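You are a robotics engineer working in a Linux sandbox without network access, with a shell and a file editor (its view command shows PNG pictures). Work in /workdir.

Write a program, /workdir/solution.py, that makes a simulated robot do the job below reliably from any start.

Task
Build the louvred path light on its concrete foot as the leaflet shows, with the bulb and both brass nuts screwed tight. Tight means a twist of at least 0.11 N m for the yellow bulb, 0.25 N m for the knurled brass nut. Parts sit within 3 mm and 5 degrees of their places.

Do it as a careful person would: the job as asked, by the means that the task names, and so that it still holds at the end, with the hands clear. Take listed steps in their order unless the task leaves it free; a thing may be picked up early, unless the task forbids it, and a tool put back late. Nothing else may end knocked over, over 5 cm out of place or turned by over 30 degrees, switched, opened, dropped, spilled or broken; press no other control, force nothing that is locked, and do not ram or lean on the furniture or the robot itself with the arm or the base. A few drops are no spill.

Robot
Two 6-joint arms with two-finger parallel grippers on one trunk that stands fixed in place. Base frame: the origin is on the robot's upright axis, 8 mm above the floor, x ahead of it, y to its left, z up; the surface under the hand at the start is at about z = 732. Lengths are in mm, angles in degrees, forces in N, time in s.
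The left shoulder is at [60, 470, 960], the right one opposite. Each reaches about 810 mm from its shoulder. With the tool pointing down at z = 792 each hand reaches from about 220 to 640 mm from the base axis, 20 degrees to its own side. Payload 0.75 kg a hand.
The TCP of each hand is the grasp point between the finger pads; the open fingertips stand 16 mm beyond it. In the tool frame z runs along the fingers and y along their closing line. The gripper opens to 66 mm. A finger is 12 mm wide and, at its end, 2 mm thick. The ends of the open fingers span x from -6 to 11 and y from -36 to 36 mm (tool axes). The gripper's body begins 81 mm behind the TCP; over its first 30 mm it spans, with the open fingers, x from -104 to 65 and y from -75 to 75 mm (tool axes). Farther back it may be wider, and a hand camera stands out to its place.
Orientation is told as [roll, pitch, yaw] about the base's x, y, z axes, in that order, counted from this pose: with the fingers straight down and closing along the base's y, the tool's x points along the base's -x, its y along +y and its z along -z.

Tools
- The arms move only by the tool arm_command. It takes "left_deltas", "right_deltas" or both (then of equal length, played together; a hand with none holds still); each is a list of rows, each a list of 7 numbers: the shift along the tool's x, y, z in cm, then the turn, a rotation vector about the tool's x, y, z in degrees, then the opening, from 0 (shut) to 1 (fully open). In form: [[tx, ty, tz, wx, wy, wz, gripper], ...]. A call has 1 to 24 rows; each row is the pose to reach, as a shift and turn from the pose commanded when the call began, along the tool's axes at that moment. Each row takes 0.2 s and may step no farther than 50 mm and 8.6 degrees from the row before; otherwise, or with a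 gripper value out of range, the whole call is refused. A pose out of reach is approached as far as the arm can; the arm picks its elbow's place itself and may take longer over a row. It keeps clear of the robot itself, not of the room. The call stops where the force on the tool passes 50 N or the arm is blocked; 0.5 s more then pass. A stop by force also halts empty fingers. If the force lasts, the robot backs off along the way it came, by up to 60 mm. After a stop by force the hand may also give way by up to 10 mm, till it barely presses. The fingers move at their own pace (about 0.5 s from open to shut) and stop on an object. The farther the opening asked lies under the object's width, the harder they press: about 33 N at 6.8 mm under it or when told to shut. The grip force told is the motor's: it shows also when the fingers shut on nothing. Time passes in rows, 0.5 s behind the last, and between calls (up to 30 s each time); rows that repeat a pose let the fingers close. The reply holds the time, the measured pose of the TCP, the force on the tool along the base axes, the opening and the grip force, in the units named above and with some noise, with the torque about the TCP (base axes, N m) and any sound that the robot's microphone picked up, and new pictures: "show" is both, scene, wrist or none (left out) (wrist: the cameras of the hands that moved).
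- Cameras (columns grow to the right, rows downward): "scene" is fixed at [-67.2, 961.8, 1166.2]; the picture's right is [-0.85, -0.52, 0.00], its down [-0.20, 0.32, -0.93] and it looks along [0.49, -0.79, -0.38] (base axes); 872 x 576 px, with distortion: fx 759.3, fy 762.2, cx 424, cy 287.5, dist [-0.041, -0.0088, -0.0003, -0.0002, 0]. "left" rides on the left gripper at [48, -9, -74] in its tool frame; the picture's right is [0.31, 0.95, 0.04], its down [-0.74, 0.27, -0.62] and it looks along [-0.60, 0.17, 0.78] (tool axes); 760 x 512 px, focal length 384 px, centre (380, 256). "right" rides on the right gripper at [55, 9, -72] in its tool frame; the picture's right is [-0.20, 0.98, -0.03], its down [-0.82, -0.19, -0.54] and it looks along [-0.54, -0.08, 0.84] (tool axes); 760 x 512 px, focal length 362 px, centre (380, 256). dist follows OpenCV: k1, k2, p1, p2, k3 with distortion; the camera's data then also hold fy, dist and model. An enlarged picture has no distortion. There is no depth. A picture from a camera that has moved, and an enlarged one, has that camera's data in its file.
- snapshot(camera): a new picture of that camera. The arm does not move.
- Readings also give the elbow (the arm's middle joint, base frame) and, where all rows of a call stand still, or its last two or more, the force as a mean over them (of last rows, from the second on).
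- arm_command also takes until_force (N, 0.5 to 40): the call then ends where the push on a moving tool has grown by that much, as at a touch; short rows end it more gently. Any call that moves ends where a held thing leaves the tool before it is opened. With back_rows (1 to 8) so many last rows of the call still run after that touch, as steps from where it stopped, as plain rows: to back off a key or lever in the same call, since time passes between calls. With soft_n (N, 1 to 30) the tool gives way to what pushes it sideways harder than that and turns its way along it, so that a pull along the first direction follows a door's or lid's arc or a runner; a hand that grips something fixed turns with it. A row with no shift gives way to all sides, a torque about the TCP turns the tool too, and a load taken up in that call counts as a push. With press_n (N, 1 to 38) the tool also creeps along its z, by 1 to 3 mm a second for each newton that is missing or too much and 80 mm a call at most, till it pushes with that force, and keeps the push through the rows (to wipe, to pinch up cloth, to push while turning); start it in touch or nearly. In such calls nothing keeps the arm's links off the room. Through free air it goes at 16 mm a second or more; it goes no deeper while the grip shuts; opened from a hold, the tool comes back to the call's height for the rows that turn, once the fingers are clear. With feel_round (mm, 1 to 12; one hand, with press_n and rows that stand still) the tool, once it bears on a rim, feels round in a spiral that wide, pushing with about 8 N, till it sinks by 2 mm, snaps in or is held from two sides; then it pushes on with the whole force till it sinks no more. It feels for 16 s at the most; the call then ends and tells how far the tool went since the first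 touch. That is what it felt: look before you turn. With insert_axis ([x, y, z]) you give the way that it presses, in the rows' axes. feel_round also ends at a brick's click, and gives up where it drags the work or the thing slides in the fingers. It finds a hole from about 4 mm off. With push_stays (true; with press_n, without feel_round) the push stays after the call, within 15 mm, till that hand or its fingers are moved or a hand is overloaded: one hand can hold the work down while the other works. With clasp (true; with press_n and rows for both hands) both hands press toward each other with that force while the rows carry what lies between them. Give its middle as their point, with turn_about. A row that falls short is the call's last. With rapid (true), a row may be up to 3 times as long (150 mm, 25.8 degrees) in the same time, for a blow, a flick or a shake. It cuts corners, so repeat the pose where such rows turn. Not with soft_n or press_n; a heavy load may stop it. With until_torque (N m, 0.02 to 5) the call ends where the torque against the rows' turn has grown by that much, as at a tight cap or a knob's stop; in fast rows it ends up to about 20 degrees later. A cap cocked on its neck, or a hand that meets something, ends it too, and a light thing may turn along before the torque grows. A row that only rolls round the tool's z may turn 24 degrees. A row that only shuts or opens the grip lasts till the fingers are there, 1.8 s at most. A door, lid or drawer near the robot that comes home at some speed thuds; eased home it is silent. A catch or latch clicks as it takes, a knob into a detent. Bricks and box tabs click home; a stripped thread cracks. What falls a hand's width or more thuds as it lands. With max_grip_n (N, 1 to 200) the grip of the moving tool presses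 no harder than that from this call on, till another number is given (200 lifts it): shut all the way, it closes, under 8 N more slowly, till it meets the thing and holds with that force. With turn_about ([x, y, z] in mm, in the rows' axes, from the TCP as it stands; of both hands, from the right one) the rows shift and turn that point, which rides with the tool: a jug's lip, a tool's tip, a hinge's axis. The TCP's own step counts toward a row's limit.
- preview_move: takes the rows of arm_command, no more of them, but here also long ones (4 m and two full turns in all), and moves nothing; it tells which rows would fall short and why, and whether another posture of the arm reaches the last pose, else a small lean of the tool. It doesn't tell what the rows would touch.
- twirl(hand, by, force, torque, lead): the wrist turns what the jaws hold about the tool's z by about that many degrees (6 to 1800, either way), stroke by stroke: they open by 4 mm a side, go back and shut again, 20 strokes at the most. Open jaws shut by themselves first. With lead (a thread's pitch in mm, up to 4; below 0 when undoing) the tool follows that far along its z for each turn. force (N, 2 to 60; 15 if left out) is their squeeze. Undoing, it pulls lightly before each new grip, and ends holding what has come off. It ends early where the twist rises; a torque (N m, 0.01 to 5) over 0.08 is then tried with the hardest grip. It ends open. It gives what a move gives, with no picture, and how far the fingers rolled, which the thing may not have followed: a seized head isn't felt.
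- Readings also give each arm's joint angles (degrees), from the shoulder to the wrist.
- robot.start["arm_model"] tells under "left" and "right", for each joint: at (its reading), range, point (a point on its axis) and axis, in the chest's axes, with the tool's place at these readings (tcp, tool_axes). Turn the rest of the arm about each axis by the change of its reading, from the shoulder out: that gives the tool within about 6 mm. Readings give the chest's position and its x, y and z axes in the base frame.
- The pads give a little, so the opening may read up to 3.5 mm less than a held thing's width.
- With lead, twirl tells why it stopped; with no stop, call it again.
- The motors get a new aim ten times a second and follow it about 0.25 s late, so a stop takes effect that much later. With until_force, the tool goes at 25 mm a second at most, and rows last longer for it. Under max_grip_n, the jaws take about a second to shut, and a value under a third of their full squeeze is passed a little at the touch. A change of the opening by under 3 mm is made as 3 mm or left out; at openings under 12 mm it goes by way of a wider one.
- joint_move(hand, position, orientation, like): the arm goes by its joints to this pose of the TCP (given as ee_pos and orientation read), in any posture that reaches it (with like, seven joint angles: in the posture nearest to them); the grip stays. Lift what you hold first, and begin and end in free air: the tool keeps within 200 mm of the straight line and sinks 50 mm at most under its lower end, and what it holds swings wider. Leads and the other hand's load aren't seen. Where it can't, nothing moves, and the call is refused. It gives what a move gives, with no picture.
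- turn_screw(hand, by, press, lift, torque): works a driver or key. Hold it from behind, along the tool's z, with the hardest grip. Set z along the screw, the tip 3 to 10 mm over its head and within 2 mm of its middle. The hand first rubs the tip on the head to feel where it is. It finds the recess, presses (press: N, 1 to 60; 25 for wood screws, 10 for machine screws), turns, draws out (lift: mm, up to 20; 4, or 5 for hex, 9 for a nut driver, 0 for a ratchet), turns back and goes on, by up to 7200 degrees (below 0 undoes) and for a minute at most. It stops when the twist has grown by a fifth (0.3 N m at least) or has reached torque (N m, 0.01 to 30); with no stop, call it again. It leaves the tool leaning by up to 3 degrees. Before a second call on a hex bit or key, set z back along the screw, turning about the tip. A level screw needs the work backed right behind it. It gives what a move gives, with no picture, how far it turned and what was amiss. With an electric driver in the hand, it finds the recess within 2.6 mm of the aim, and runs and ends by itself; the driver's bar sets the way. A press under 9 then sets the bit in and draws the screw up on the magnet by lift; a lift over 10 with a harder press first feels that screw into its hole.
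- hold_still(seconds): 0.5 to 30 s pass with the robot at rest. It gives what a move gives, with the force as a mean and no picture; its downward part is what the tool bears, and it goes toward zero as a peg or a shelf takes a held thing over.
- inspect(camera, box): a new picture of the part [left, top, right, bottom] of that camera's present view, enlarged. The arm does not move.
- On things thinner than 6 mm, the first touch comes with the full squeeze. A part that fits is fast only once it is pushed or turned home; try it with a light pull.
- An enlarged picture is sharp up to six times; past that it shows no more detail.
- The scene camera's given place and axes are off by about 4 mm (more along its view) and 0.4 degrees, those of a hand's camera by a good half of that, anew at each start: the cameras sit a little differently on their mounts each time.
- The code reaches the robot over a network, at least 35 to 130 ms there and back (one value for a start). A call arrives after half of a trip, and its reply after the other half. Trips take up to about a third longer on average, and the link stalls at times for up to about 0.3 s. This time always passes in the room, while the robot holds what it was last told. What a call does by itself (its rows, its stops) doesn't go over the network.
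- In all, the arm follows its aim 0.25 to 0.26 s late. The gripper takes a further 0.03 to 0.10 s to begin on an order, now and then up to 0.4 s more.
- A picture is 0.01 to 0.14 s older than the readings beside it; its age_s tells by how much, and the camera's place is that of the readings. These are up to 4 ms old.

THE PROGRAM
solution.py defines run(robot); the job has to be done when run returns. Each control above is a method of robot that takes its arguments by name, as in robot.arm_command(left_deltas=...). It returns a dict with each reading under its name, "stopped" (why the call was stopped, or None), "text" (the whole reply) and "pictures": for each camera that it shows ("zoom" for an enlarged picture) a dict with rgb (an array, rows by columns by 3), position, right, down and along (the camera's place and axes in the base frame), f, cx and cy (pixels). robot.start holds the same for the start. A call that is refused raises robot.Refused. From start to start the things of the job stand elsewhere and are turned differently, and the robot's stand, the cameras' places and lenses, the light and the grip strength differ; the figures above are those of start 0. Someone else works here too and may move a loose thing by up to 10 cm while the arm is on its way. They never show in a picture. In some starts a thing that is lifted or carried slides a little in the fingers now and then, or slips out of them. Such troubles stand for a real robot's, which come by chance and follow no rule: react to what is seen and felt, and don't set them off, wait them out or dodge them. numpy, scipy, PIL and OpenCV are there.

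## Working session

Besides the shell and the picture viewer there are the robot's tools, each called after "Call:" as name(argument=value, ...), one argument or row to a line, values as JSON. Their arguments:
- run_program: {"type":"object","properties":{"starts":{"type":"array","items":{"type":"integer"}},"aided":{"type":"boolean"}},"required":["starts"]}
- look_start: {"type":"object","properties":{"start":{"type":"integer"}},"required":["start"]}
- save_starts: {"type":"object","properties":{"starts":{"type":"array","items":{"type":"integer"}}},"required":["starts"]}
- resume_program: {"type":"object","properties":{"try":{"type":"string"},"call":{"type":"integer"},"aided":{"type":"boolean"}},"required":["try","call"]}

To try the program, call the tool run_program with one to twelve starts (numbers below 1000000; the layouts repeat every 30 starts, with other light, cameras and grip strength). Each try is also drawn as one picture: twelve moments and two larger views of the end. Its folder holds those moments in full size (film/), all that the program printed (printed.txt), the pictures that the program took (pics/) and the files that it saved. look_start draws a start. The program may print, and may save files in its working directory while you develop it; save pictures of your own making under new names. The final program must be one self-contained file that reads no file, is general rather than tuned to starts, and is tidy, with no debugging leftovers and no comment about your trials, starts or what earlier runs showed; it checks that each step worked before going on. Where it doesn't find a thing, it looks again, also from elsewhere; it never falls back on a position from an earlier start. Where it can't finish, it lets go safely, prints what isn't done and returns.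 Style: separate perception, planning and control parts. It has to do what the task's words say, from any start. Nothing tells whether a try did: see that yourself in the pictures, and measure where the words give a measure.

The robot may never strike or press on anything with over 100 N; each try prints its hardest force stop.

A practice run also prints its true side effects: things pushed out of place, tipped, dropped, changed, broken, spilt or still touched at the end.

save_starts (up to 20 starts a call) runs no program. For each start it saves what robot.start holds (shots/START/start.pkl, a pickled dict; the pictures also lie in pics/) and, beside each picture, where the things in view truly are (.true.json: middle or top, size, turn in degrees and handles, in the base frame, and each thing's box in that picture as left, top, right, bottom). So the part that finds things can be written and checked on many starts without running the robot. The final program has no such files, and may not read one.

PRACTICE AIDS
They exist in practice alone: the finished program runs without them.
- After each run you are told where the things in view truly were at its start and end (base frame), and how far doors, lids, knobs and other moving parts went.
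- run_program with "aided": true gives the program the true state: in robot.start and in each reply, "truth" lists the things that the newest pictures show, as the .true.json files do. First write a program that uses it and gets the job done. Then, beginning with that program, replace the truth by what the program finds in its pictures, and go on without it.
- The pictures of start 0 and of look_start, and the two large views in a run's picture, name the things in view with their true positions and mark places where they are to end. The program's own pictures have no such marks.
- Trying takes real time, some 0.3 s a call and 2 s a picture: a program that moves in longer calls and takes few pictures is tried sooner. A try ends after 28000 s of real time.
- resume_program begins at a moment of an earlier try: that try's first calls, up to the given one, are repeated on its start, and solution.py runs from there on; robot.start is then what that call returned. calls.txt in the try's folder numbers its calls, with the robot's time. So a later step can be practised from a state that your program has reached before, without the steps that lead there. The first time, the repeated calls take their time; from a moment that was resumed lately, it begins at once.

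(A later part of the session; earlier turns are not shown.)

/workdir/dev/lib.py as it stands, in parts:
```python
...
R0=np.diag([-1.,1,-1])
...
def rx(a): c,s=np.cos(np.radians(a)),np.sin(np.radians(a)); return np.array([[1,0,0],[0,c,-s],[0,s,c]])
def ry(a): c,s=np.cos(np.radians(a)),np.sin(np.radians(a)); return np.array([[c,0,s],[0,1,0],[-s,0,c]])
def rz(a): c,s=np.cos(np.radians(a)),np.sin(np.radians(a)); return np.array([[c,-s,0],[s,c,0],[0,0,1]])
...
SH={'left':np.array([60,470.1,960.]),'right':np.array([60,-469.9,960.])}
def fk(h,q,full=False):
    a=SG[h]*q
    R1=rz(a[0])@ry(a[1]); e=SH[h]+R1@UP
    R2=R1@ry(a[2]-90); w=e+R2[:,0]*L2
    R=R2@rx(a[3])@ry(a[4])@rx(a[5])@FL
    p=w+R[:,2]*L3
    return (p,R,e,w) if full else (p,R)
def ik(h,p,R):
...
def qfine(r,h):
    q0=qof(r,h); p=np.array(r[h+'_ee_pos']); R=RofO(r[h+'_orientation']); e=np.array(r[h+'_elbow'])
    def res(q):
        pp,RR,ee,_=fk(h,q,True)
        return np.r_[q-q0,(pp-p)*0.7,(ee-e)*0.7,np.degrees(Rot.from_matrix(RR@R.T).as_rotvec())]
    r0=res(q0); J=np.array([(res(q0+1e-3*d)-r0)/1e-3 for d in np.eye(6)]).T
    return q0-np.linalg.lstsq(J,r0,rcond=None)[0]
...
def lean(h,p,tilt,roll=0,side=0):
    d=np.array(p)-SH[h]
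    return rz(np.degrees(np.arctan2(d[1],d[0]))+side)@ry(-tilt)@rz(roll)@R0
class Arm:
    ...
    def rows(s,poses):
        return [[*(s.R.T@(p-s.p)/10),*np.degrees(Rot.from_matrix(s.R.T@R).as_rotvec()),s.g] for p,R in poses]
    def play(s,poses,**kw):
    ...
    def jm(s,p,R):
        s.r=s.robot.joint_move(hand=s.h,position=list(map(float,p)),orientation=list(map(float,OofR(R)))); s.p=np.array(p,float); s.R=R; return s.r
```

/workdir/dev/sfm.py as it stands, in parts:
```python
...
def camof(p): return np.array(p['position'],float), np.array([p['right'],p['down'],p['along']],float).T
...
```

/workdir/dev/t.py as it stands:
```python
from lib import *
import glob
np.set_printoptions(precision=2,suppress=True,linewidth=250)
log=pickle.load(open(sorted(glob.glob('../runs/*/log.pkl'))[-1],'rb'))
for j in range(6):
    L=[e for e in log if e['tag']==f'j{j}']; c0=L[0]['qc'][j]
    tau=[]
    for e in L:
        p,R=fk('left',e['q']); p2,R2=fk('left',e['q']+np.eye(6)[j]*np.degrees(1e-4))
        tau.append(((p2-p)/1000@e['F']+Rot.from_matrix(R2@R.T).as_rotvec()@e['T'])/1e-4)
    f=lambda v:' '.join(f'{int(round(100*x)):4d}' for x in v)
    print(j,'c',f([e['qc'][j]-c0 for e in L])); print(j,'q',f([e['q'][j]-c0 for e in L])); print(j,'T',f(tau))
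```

```bash
cd /workdir/dev; python3 t.py
```

```text
0 c    0    0    0    4    8   12   16   20   24   28   32   36   40   70   70  100  100   40   40   40   36   32   28   24   20   16  -14  -14  -44  -44
0 q  -19  -18  -18  -18  -18  -10   -7    4    4   17   19   23   27   63   63   89   96   85   84   84   84   66   60   50   50   50   -8  -11  -40  -40
0 T   -7  -80  -81    3  -10  -18   -9  -25  -39  -61  -43  -15  -35  -86  -62   13    4   21   19   56   35   50   59   -7    3  -40   16   37   24   11
1 c    0    0    0    4    8   12   16   20   24   28   32   36   40   70   70  100  100 -160 -160 -160 -164 -168 -172 -176 -180 -184 -214 -214 -244 -244
1 q   28   28   28   31   31   32   32   32   58   64   64   65   65   99  107  109  109  108   97   97   97   82   81   81   81   81   61   61   37   37
1 T  -96 -143 -128 -131 -129 -132 -169 -196   48    9  -19   15   33  108  102   -2  -41  163   83  134  149   12   32   37  105   83   94  125  246  182
2 c    0    0    0    4    8   12   16   20   24   28   32   36   40   70   70  100  100  -20  -20  -20  -24  -28  -32  -36  -40  -44  -74  -74 -104 -104
2 q   -4   -4   -4   -4   -4   -4   -4    6   29   31   31   55   55   54   54   99   99   63   63   63   63   63   58   57   23   23   23   23    0    0
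2 T -124  106  103 -169 -143 -143 -176 -212 -195 -227 -194 -222 -231 -163 -183 -206 -177  413  351  327  305  310  426  437  308  266  289  293  283  312
3 c    0    0    0    4    8   12   16   20   24   28   32   36   40   70   70  100  100   10   10   10    6    2   -2   -6  -10  -14  -44  -44  -74  -74
3 q  -17  -17  -17  -17  -17  -17  -14  -14  -14  -14  -14  -14  -14   65   65   65   65   16    5    5    5    5    5    6    6    6  -15  -26  -45  -45
3 T  -14  -18  -14   -5  -11    8  -17    4    0   -8   10   10    1    7   12   -5   -6   -3    9    0   22   -1   -1   15   20   11   -9   11    7  -13
4 c    0    0    0    4    8   12   16   20   24   28   32   36   40   70   70  100  100   10   10   10    6    2   -2   -6  -10  -14  -44  -44  -74  -74
4 q  -22  -22  -22  -33  -20  -30   -1   -1   -8   -8   -8   -8   -8   70   70   57   57   72   72   72   66   66   66   73   -1   -1   -1   -1  -43  -43
4 T  104   86  100   10  146    8  156  115  -42   -9    6  -14   -8  118  105    0    1  171  157  155  278  275  293  265   45   86  104  106   69   55
5 c    0    0    0    4    8   12   16   20   24   28   32   36   40   70   70  100  100   10   10   10    6    2   -2   -6  -10  -14  -44  -44  -74  -74
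5 q   -6   -6   -6   -6   -6   -6    0    0    0    0    0   50   50   50   50   62   72   44   44   44   44   44   44   14    9    9  -21  -21  -56  -56
5 T    1   -1   -2   -3   -2    2   -2    1   -4    1   -4   -3   -1   -2   -2   -2   -3    1    2    2    2    3    4    1    6    2    5    0    3    1
```

```bash
cd /workdir/dev; cat > t.py <<'EOF'
from lib import *
import glob
log=pickle.load(open(sorted(glob.glob('../runs/*/log.pkl'))[-1],'rb'))
f=lambda v:' '.join(f'{int(round(100*x)):4d}' for x in v)
def tau(e,j):
    p,R=fk('left',e['q']); p2,R2=fk('left',e['q']+np.eye(6)[j]*np.degrees(1e-4))
    return ((p2-p)/1000@e['F']+Rot.from_matrix(R2@R.T).as_rotvec()@e['T'])/1e-4
for j in (1,2,4):
    L=[e for e in log if e['tag']==f'j{j}']; c0=L[0]['qc']
    print(j,'c ',f([e['qc'][j]-c0[j] for e in L]))
    for k in (1,2,4): print(j,f'q{k}',f([e['q'][k]-c0[k] for e in L]))
    for k in (1,2,4): print(j,f'T{k}',f([tau(e,k) for e in L]))
EOF
python3 t.py
```

```text
1 c     0    0    0    4    8   12   16   20   24   28   32   36   40   70   70  100  100 -160 -160 -160 -164 -168 -172 -176 -180 -184 -214 -214 -244 -244
1 q1   28   28   28   31   31   32   32   32   58   64   64   65   65   99  107  109  109  108   97   97   97   82   81   81   81   81   61   61   37   37
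1 q2    6    7    7   16   16   15   16   35   33   47   47   47   47   39   27   34   35   41   42   42   42   38   39   39   38   38   41   41   36   36
1 q4   13   11   11    4    4    2   -8  -28    9    3    3    2    2    8   19    7   -1   25   25   25   25   25   17   17   18   18   20   20   17   17
1 T1  -96 -143 -128 -131 -129 -132 -169 -196   48    9  -19   15   33  108  102   -2  -41  163   83  134  149   12   32   37  105   83   94  125  246  182
1 T2  -44  -74  -78  -62  -74  -92 -142 -177  243  129  129  229  234  344  356  119   52  -32 -117  -73  -60 -301 -244 -239  -73  -96 -109  -87   58   -2
1 T4   26   26   16   31   19    7  -13  -30  160   96  106  178  172  219  226  122   82 -100 -122 -107 -107 -238 -199 -197 -108 -114 -138 -135  -87 -108
2 c     0    0    0    4    8   12   16   20   24   28   32   36   40   70   70  100  100  -20  -20  -20  -24  -28  -32  -36  -40  -44  -74  -74 -104 -104
2 q1   37   37   37   37   37   37   37   38   37   36   36   36   36   36   36   37   37   38   38   38   38   38   37   37   41   41   41   41   40   40
2 q2   -4   -4   -4   -4   -4   -4   -4    6   29   31   31   55   55   54   54   99   99   63   63   63   63   63   58   57   23   23   23   23    0    0
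2 q4    8    8    8    8    8    8    8    6    9    8    8  -16  -16    1    1   -2   -2   16   16   16   16   16   15   13   24   24   14   14   11   10
2 T1 -154  -33   -6 -172 -149 -155 -166 -228 -205 -214 -148 -174 -204 -170 -174 -179 -167  133  139  110   97   78  161  178  135   72   68   62   75  125
2 T2 -124  106  103 -169 -143 -143 -176 -212 -195 -227 -194 -222 -231 -163 -183 -206 -177  413  351  327  305  310  426  437  308  266  289  293  283  312
2 T4  -23   88   70  -49  -40  -35  -60  -47  -38  -63  -69  -76  -70  -63  -76  -81  -66  257  214  208  198  208  253  255  184  181  215  218  210  210
4 c     0    0    0    4    8   12   16   20   24   28   32   36   40   70   70  100  100   10   10   10    6    2   -2   -6  -10  -14  -44  -44  -74  -74
4 q1   49   49   49   41   50   43   48   48   42   42   42   42   42   49   49   39   39   51   51   51   53   53   53   61   61   61   61   61   61   61
4 q2   25   25   25   36   23   33   29   29   37   37   37   37   37   28   28   42   42   25   25   25   29   29   29   24   26   26   26   26   27   27
4 q4  -22  -22  -22  -33  -20  -30   -1   -1   -8   -8   -8   -8   -8   70   70   57   57   72   72   72   66   66   66   73   -1   -1   -1   -1  -43  -43
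4 T1   74   29    7  -38   54  -71   84   35  -58  -46  -84  -39  -36   27   54  -75  -72   58   31  118  142  105  127  173  -36  -21   -6   12  -45 -115
4 T2  193  144  147  -12  223  -31  261  180  -81  -20  -26  -20  -14  177  179  -35  -30  228  192  247  419  395  429  416   25   98  113  119   31  -27
4 T4  104   86  100   10  146    8  156  115  -42   -9    6  -14   -8  118  105    0    1  171  157  155  278  275  293  265   45   86  104  106   69   55
```

```bash
cd /workdir/dev; cat > t.py <<'EOF'
from lib import *
import glob
log=pickle.load(open(sorted(glob.glob('../runs/*/log.pkl'))[-1],'rb'))
f=lambda v:' '.join(f'{int(round(100*x)):4d}' for x in v)
for j in range(5):
    L=[e for e in log if e['tag']==f'j{j}']; c0=L[0]['qc']; p0,Q0=fk('left',L[0]['q'])
    d=fk('left',L[0]['q']+np.eye(6)[j])[0]-p0; n=np.linalg.norm(d); d/=n
    P=np.array([fk('left',e['q'])[0]-p0 for e in L])
    print(j,'cmd ',f([(e['qc'][j]-c0[j])*n/10 for e in L]))
    print(j,'alng',f(P@d/10)); print(j,'perp',f(np.linalg.norm(P-np.outer(P@d,d),axis=1)/10))
EOF
python3 t.py
```

```text
0 cmd     0    0    0    3    7   10   14   17   21   24   27   31   34   60   60   86   86   34   34   34   31   27   24   21   17   14  -12  -12  -38  -38
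0 alng    0    1    1    1    1   11   14   16   16   23   25   30   35   66   66   92  101   81   80   80   80   67   59   51   51   51   14   12  -15  -15
0 perp    0    0    0    0    0    3    9    9    9   11   11    9    8   10   10   13   10   12   12   12   12    9   10   12   12   12   13   13   11   11
1 cmd     0    0    0    3    7   10   14   17   21   24   27   31   34   60   60   86   86 -137 -137 -137 -140 -144 -147 -151 -154 -157 -183 -183 -209 -209
1 alng    0    1    1    7    7    8    8   18   40   53   53   53   53   78   79   84   84   87   78   78   78   63   63   63   62   62   47   47   24   24
1 perp    0    0    0    1    1    0    6    6   12   16   16   15   15   15   14   14   12   22   23   23   23   25   23   23   23   23   22   22   20   20
2 cmd     0    0    0    3    5    8   11   13   16   19   22   24   27   47   47   67   67  -13  -13  -13  -16  -19  -22  -24  -27  -30  -50  -50  -70  -70
2 alng    0    0    0    0    0    0    0    7   22   23   23   33   33   37   37   67   67   47   47   47   47   47   43   43   24   24   22   22    6    5
2 perp    0    0    0    0    0    0    0    2    1    1    1    7    7    3    3    4    4    2    2    2    2    2    2    2    2    2    1    1    6    6
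3 cmd     0    0    0    1    3    4    6    7    8   10   11   12   14   24   24   34   34    3    3    3    2    1   -1   -2   -3   -5  -15  -15  -26  -26
3 alng    0    0    0    0    0    0    3    3    3    3    3    3    3   29   29   29   29   14    9    9    9    9    9   10   10   10    2   -2   -8   -8
3 perp    0    0    0    0    0    0    0    0    1    1    1    1    1    9    9    9    9   10   10   10   10   13   13   12   12   12   13   13   12   12
4 cmd     0    0    0    1    3    4    6    7    8   10   11   13   14   24   24   35   35    3    3    3    2    1   -1   -2   -3   -5  -15  -15  -26  -26
4 alng    0    0    0    1    0    1    9    9   10   10   10   10   10   33   33   35   35   33   33   33   33   33   33   33    8    8    8    8   -6   -6
4 perp    0    0    0    1    1    1    3    3    2    1    1    1    1    2    2    0    0    2    2    2    6    6    6   10   14   14   14   14   13   13
```

```bash
cd /workdir; cat > solution.py <<'EOF'
import sys; sys.path.insert(0,'/workdir/dev')
from lib import *
def run(robot):
    log=[]
    A={h:Arm(robot,h) for h in ['left','right']}
    def rec(a,tag):
        r=a.r; log.append(dict(h=a.h,tag=tag,q=qfine(r,a.h),qc=ik(a.h,a.p,a.R),t=r['clock'],F=r[a.h+'_contact_force'],T=r[a.h+'_wrist_torque']))
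    h='left'; o=A['right']; p=[330,-440,1030]; o.jm(p,lean(o.h,p,0))
    a=A[h]; p=[470,200,950]; a.jm(p,lean(h,p,0))
    q=ik(h,a.p,a.R); e5=np.eye(6)[5]
    for j in range(5):
        d=np.eye(6)[j]; big=[.6,2.6,1.2,.9,.9,.9][j]; s=[.04,.06,.06,.1,.1][j]
        a.play([fk(h,q+d*x) for x in (-2,-3,-3,-2,-1,-.5,0)]); rec(a,f'j{j}')
        x=0
        for dx in [0,0]+[s]*10+[.3,0,.3,0,-big,0,0]+[-s]*6+[-.3,0,-.3,0]:
            x+=dx; a.play([fk(h,q+d*x+3*e5),fk(h,q+d*x)]); rec(a,f'j{j}')
    p0,Q=fk(h,q); u=rz(-q[0])
    for ax in (0,1):
        for x in [0,0,0]+list(np.arange(1,16)*0.3):
            p=p0+u[:,ax]*x
            a.play([(p+[0,0,z],Q) for z in (20,40,40,40,30,20,12,6,3,0)]); rec(a,f'a{ax}')
    a.play([(p0+[0,0,z],Q) for z in (20,40,60,70,70,60,50,40)]); rec(a,'d')
    for z in np.arange(38,-10,-2):
        a.play([(p0+[0,0,z],Q)]); rec(a,'d')
    pickle.dump(log,open('log.pkl','wb'))
EOF
cat >> dev/t.py <<'EOF'
for tag in ('a0','a1','d'):
    L=[e for e in log if e['tag']==tag]
    if not L: continue
    u=rz(-L[0]['qc'][0]); p0=fk('left',L[0]['qc'])[0]
    E=np.array([(fk('left',e['q'])[0]-fk('left',e['qc'])[0])@u for e in L]); D=np.array([e['q']-e['qc'] for e in L])
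    for k in range(3): print(tag,'err',k,f(E[:,k]/10))
    for k in (1,2,4): print(tag,'dq ',k,f(D[:,k]))
EOF
```

```text
(no output)
```

Call:
run_program(
  starts=[0],
  aided=true,
)

```text
start 0: the program ran to its end; ended at 284 s after 213 calls; force stops 0; side effects: none; picture: runs/006_start0/film.png
truly, at the start (base frame, mm): concrete lamp foot middle [466.0, 209.0, 812.0], turned -68.0 degrees; tinted lamp jar middle [572.0, 343.0, 787.0], turned 89.0 degrees; white spacer tube middle [524.0, -131.0, 747.0], turned -49.0 degrees; white spacer tube middle [566.0, 219.0, 758.0], turned -27.0 degrees; green louvre ring middle [298.0, 431.0, 752.0], turned -2.0 degrees; white spacer tube middle [341.0, 102.0, 758.0], turned -134.0 degrees; white spacer tube middle [360.0, 54.0, 758.0], turned 115.0 degrees; green louvre ring middle [500.0, 567.0, 749.0], turned -6.0 degrees; white spacer tube middle [613.0, 250.0, 747.0], turned 73.0 degrees; white spacer tube middle [555.0, -96.0, 758.0], turned 148.0 degrees; black lamp hood middle [566.0, 0.0, 766.0], turned -92.0 degrees; yellow bulb middle [522.0, 313.0, 761.0], turned -98.0 degrees; knurled brass nut middle [518.0, -101.0, 751.0], turned -166.0 degrees; knurled brass nut middle [433.0, -56.0, 751.0], turned 138.0 degrees; path light board middle [455.0, 213.0, 744.0], turned -82.0 degrees
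truly, at the end (base frame, mm): concrete lamp foot middle [466.0, 209.0, 812.0], turned -68.0 degrees; tinted lamp jar middle [572.0, 343.0, 787.0], turned 89.0 degrees; white spacer tube middle [524.0, -131.0, 747.0], turned -49.0 degrees; white spacer tube middle [566.0, 219.0, 758.0], turned -27.0 degrees; green louvre ring middle [298.0, 431.0, 752.0], turned -2.0 degrees; white spacer tube middle [341.0, 102.0, 758.0], turned -134.0 degrees; white spacer tube middle [360.0, 54.0, 758.0], turned 115.0 degrees; green louvre ring middle [500.0, 567.0, 749.0], turned -6.0 degrees; white spacer tube middle [613.0, 250.0, 747.0], turned 73.0 degrees; white spacer tube middle [555.0, -96.0, 758.0], turned 148.0 degrees; black lamp hood middle [566.0, 0.0, 766.0], turned -92.0 degrees; yellow bulb middle [522.0, 313.0, 761.0], turned -98.0 degrees; knurled brass nut middle [518.0, -101.0, 751.0], turned -166.0 degrees; knurled brass nut middle [433.0, -56.0, 751.0], turned 138.0 degrees; path light board middle [455.0, 213.0, 744.0], turned -82.0 degrees; path light leaflet middle [770.0, 292.0, 865.0], turned -80.0 degrees
```

```bash
cd /workdir/dev; python3 t.py
```

```text
0 cmd     0    0    0    3    7   10   14   17   21   24   27   31   34   60   60   86   86   34   34   34   31   27   24   21   17   14  -12  -12  -38  -38
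0 alng    0    8   14    3    6   11   20   26   25   29   30   41   50   75   71   94   89   66   56   40   40   40   40   41   41   41   21   18  -14  -16
0 perp    0    3    7    8    8    7    6    8   12   14   15   18   15   17   16   18   19   18   17   22   23   21   18   34   34   34   35   35   33   32
1 cmd     0    0    0    5   10   15   20   26   31   36   41   46   51   77   77  102  102 -119 -119 -119 -125 -130 -135 -140 -145 -150 -176 -176 -201 -201
1 alng    0    2    2    7    9   13   28   28   28   29   44   44   48   59   66   80   85   63   61   61   43   43   45   36   27   27    0  -15  -40  -40
1 perp    0    1    4    5    8    4    6    7    7    5    4    6   11    9   14   14   13   12   16    8   14   15    9   11   13   16   15   14   12   15
2 cmd     0    0    0    4    8   12   16   20   24   28   32   36   40   60   60   81   81    0    0    0   -4   -8  -12  -16  -20  -24  -44  -44  -65  -65
2 alng    0    1    6    7    9   18   30   30   30   40   47   52   52   71   70   84   97   62   51   51   51   51   51   38   37   37    0    1  -10  -11
2 perp    0    1    9    3    7    7    8    7    5    8    5    8   10    5    6    3    5    9    8    8    8    8    8    9   10   10    5    4    1    1
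3 cmd     0    0    0    3    7   10   14   17   21   24   28   31   34   45   45   55   55   24   24   24   21   17   14   10    7    3   -7   -7  -17  -17
3 alng    0   -1    2    4   12   16   16   27   27   27   36   35   42   53   53   61   61   36   36   36   36   36   19   19   19   20   -1   -1   -1   -1
3 perp    0   10    9   12   17   27   31   31   31   31   32   32   29   31   31   32   32   32   31   31   31   31   32   32   32   32   31   31   31   31
4 cmd     0    0    0    3    7   10   14   17   21   24   28   31   35   45   45   56   56   24   24   24   21   17   14   10    7    3   -7   -7  -17  -17
4 alng    0    0    0    7    8   13   20   20   25   35   35   35   34   47   46   61   60   37   36   36   27   27   27   24   13   13    3    3   -8  -12
4 perp    0    0    1    7    2    8    4    4    6    1    1    1    1    5    5    2    1    2    2    2    2    2    1    4    3    3    7    6    6    6
a0 err 0   -4   -9  -14  -11   -8   -5   -3  -17  -12   -1   -3   -1  -11   -5   -8  -17  -10   -2
a0 err 1    8    7    7    5    6    5    0   10    8    6    5   11    5   13   13   13   14   15
a0 err 2  -44  -46  -60  -47  -34  -29  -13  -33  -30  -10  -11  -10  -16   -7  -14  -23   -8   -5
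a0 dq  1   61   62   62   54   49   41   29   28   22   36   30   34   27   23   17   11    7   22
a0 dq  2  -17  -12   15    1  -15  -13  -24   18   22  -40  -28  -36  -14  -26   -2   27    4  -27
a0 dq  4   30   37   16   27   39   29   35   25    5   50   41   46   48   43   24   15   24   37
a1 err 0   -7  -12  -22  -14   -8   -6   -6  -13  -13   11  -15  -22   -3   -8  -19   -6  -14   -6
a1 err 1   14   14   14    9    6    9   11   10    5    2    1   -4    4   13    9   14    7   11
a1 err 2  -91  -99 -118 -102  -97  -91  -86 -102 -108  -72 -109 -122  -90  -95 -113  -87 -108  -91
a1 dq  1  120  120  119  119  119  119  119  120  119  120  119  118  119  123  121  121  121  121
a1 dq  2  -23   -7   33    1   -9  -21  -30   -1   11  -61   14   42  -23  -19   19  -31    8  -24
a1 dq  4   39   35   12   30   26   35   45   30   13   37   17    2   29   37   21   48   21   40
d err 0    2    5    9   -6   -5    1    0   -1  -11   -4   -5   -9   -3   -5  -15  -10   -1   -2   -2   -8  -17  -10  -16  -10  -26
d err 1   17   13   13   17   15   15   14   15   12   10   11   11   11   12   12   10   10   11   11   10   11   13   13   12   12
d err 2 -170 -168 -159 -177 -168 -150 -156 -158 -165 -153 -150 -147 -131 -130 -138 -126 -108 -107 -105 -108 -114  -98 -100  -81 -100
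d dq  1  213  216  214  199  197  194  191  188  183  187  175  171  165  160  154  149  144  137  131  126  119  110  103   96   88
d dq  2  -25  -33  -47   13    0  -31  -15   -6   16  -13    1    3  -21  -14   12   -3  -31  -20  -13    0   24    8   23   -2   49
d dq  4   43   42   45   19   26   43   28   17   18   31   16   22   32   29   23   27   33   24   15   14   10   10    8   22    1
```

```bash
cd /workdir/dev; cat > design.py <<'EOF'
from sfm import *
st,log=pickle.load(open('../runs/004_start9/log.pkl','rb'))
M={}
for h in SH:
    L=[e for e in log if e['h']==h]
    mx=np.percentile([cv2.cvtColor(e['pic']['rgb'],cv2.COLOR_RGB2GRAY) for e in L],85,axis=0)
    m=cv2.erode((mx>95).astype(np.uint8),np.ones((31,31)))
    a,b=fk(h,L[0]['q']),camof(L[0]['pic']); M[h]=(m,a[1].T@(b[0]-a[0]),a[1].T@b[1])
gx,gy=np.meshgrid(np.arange(190,740,20),np.arange(-400,660,20),indexing='ij'); G=np.c_[gx.ravel(),gy.ravel(),np.full(gx.size,760)]
W=np.where((G[:,0]>680)|(G[:,1]<-340)|(G[:,1]>600)|(G[:,0]<220),0.4,1)
LF=np.array([[720+z*0.6,y,780+z] for y in range(0,450,50) for z in (0,70,140)])
def vis(h,p,R,P):
    m,t,Q=M[h]; c=p+R@t; y=(P-c)@(R@Q); uv=y[:,:2]/np.maximum(y[:,2:],1)*395+[380,256]
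    ok=(uv[:,0]>10)&(uv[:,0]<750)&(uv[:,1]>10)&(uv[:,1]<502); ok[ok]=m[uv[ok,1].astype(int),uv[ok,0].astype(int)]>0
    d=np.linalg.norm(P-c,axis=1); return ok*np.minimum(1,(400/d)**3)
rng=np.random.default_rng(0); cand={h:[] for h in SH}
for h in SH:
    while len(cand[h])<3000:
        p=np.array([rng.integers(28,53),rng.integers(10,58) if h=='left' else rng.integers(-42,0),rng.integers(97,104)])*10.
        par=(rng.integers(-4,6)*5,rng.integers(-14,15)*10,rng.integers(-4,5)*5)
        d=p-SH[h]; R=rz(np.degrees(np.arctan2(d[1],d[0])))@ry(-par[0])@rx(par[2])@rz(par[1])@R0
        q=ik(h,p,R)
        if q is None or q[2]<45 or q[4]>116 or q[4]<35 or q[1]<-25 or abs(q[5])>150: continue
        q=np.round(q); p,R=fk(h,q)
        cand[h].append((q,vis(h,p,R,G),vis(h,p,R,LF).mean(),p))
def score(S):
    cov=sum(c[1] for h in S for c in S[h]); s=(W*(1-np.exp(-cov/2.5))).sum()/W.sum()
    for h in S:
        Q=np.array([c[0] for c in S[h]])/[20,15,20,15,20,60]
        s+=0.012*np.linalg.slogdet(np.cov(Q.T)+0.03*np.eye(6))[1]+0.08*np.mean([np.sqrt(c[2]) for c in S[h]])
    return s
N=13
S={h:cand[h][:N] for h in SH}
for it in range(3):
    for h in SH:
        for i in range(N):
            best=(score(S),S[h][i])
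            for k in rng.choice(3000,700,replace=False):
                S[h][i]=cand[h][k]; v=score(S)
                if v>best[0]: best=(v,cand[h][k])
            S[h][i]=best[1]
    print(score(S))
for h in SH:
    L=S[h]; D=np.array([[max(np.linalg.norm(a[3]-b[3])/45,np.degrees(Rot.from_matrix(fk(h,a[0])[1]@fk(h,b[0])[1].T).magnitude())/8) for a in L] for b in L])
    best=None
    for t in range(200):
        o=list(rng.permutation(N)); cost=lambda o:D[o[:-1],o[1:]].sum()+abs(L[o[0]][0][5]-45)/8
        imp=True
        while imp:
            imp=False
            for i in range(N):
                for j in range(i+2,N+1):
                    o2=o[:i]+o[i:j][::-1]+o[j:]
                    if cost(o2)<cost(o)-1e-6: o=o2; imp=True
        if best is None or cost(o)<best[0]: best=(cost(o),o)
    S[h]=[L[i] for i in best[1]]; print(h,best[0],[tuple(int(x) for x in c[0]) for c in S[h]])
for a,b in zip(S['left'],S['right']): print(a[3].round(),b[3].round(),np.linalg.norm(a[3]-b[3]).round(),round(a[2],2),round(b[2],2))
cov=sum(c[1] for h in S for c in S[h]).reshape(gx.shape)
for r in cov[::2]: print(''.join(str(min(9,int(v))) for v in r))
EOF
python3 design.py
```

```text
0.9158230204774762
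0.9264666108778499
0.934291282512705
left 76.63516242778368 [(52, 28, 66, 9, 106, 49), (-5, 31, 54, -14, 116, -101), (-6, -18, 125, -25, 54, -113), (27, -23, 127, -28, 65, -90), (-2, 5, 97, 15, 54, -134), (30, 13, 95, 27, 59, -95), (3, 3, 109, -25, 48, -45), (8, -5, 116, -15, 93, -8), (2, -25, 121, 10, 86, -10), (64, -5, 114, -24, 51, 125), (43, 37, 46, -16, 88, 116), (0, 7, 105, 31, 52, 59), (-22, -20, 121, 27, 68, 103)]
right 71.4459232024137 [(52, 8, 102, 24, 50, 26), (24, -7, 122, 33, 51, -56), (7, -22, 131, 23, 57, -76), (8, -24, 126, 11, 75, -82), (50, -24, 135, -24, 56, -2), (68, 37, 51, -14, 108, -19), (41, 38, 48, 6, 69, -74), (48, 35, 52, -12, 74, -103), (37, 9, 102, -31, 52, -100), (11, 11, 94, 22, 54, -141), (1, 38, 48, 14, 115, -119), (9, 27, 68, 4, 105, 139), (44, 29, 58, 0, 68, 130)]
[298. 117. 991.] [291. -73. 971.] 191.0 0.01 0.11
[ 487.  551. 1031.] [ 348. -249.  967.] 814.0 0.0 0.13
[ 371.  572. 1001.] [ 329. -371.  981.] 944.0 0.03 0.11
[ 341.  422. 1011.] [ 290. -400. 1000.] 825.0 0.1 0.02
[ 523.  444. 1014.] [ 280. -312.  969.] 796.0 0.45 0.1
[421. 172. 969.] [280. -49. 988.] 263.0 0.03 0.01
[490. 510. 969.] [ 512.  -52. 1001.] 563.0 0.43 0.4
[299. 489. 980.] [ 481.  -62. 1002.] 580.0 0.0 0.2
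[ 278.  428. 1029.] [ 470. -262.  969.] 719.0 0.15 0.04
[288. 148. 991.] [ 520. -319.  990.] 521.0 0.11 0.25
[ 504.  131. 1011.] [ 518. -418.  999.] 549.0 0.15 0.0
[497. 389. 967.] [ 473. -391.  987.] 781.0 0.11 0.0
[ 360.  501. 1029.] [ 478.  -66. 1028.] 579.0 0.0 0.1
11222222211122222221232211111233344433322002222211111
12222224333344433422333344334556555555333343344442223
23333445444554465566686776667766567655754444465553334
33334555655666566666887876688788787777666665766645434
33445554555776667766888876788878877776766667776555434
34466556568887667799998976777668767877776766665454433
55656656789998888887989887776778866766779887665443433
36666688678888888788877987668877667665577999966665443
45666888888888777877778877777766666667677777777555555
44556787777777666766778766655665655777777644346665555
23344477866676655555677655545656666666555554456665444
12234446676665566565687655545556666766665444555555543
11122335454444445554566655445555555666543444455555432
11001111222333334444444444433444444455433332234443332
```

```bash
cd /workdir; cat > solution.py <<'EOF'
import sys; sys.path.insert(0,'/workdir/dev')
from lib import *
L=[(52, 28, 66, 9, 106, 49), (-5, 31, 54, -14, 116, -101), (-6, -18, 125, -25, 54, -113), (27, -23, 127, -28, 65, -90), (-2, 5, 97, 15, 54, -134), (30, 13, 95, 27, 59, -95), (3, 3, 109, -25, 48, -45), (8, -5, 116, -15, 93, -8), (2, -25, 121, 10, 86, -10), (64, -5, 114, -24, 51, 125), (43, 37, 46, -16, 88, 116), (0, 7, 105, 31, 52, 59), (-22, -20, 121, 27, 68, 103)]
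R=[(52, 8, 102, 24, 50, 26), (24, -7, 122, 33, 51, -56), (7, -22, 131, 23, 57, -76), (8, -24, 126, 11, 75, -82), (50, -24, 135, -24, 56, -2), (68, 37, 51, -14, 108, -19), (41, 38, 48, 6, 69, -74), (48, 35, 52, -12, 74, -103), (37, 9, 102, -31, 52, -100), (11, 11, 94, 22, 54, -141), (1, 38, 48, 14, 115, -119), (9, 27, 68, 4, 105, 139), (44, 29, 58, 0, 68, 130)]
Q={'left':[L[i] for i in (12,11,7,8,6,1,2,3,4,5,0,9,10)],'right':[R[i] for i in (12,0,5,6,7,8,4,1,2,3,9,10,11)]}
def run(robot):
    log=[]
    A={h:Arm(robot,h) for h in ['left','right']}
    for h,a in A.items(): a.jm(*fk(h,np.array(Q[h][0],float)))
    for k in range(13):
        n=1
        while True:
            P={h:[fk(h,np.array(Q[h][max(k-1,0)])*(1-t)+np.array(Q[h][k])*t) for t in np.linspace(0,1,n+1)] for h in A}
            if all(np.linalg.norm(a[0]-b[0])<55 and Rot.from_matrix(a[1]@b[1].T).magnitude()<np.radians(18) for h in A for a,b in zip(P[h],P[h][1:])): break
            n+=1
        r=robot.arm_command(**{h+'_deltas':np.array(A[h].rows(P[h][1:]+P[h][-1:]*3)).tolist() for h in A},rapid=True,show='wrist' if k not in (3,8) else 'both')
        if r['stopped']: print(k,r['stopped'])
        for h,a in A.items():
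            a.p,a.R=P[h][-1]
            log.append(dict(h=h,tag=k,q=qfine(r,h),qc=np.array(Q[h][k]),r={k:v for k,v in r.items() if k not in('pictures','text')},pic=r['pictures'][h]))
            if np.abs(log[-1]['q']-log[-1]['qc']).max()>4: print(k,h,'off')
    pickle.dump((robot.start,log),open('log.pkl','wb'))
EOF
```

```text
(no output)
```

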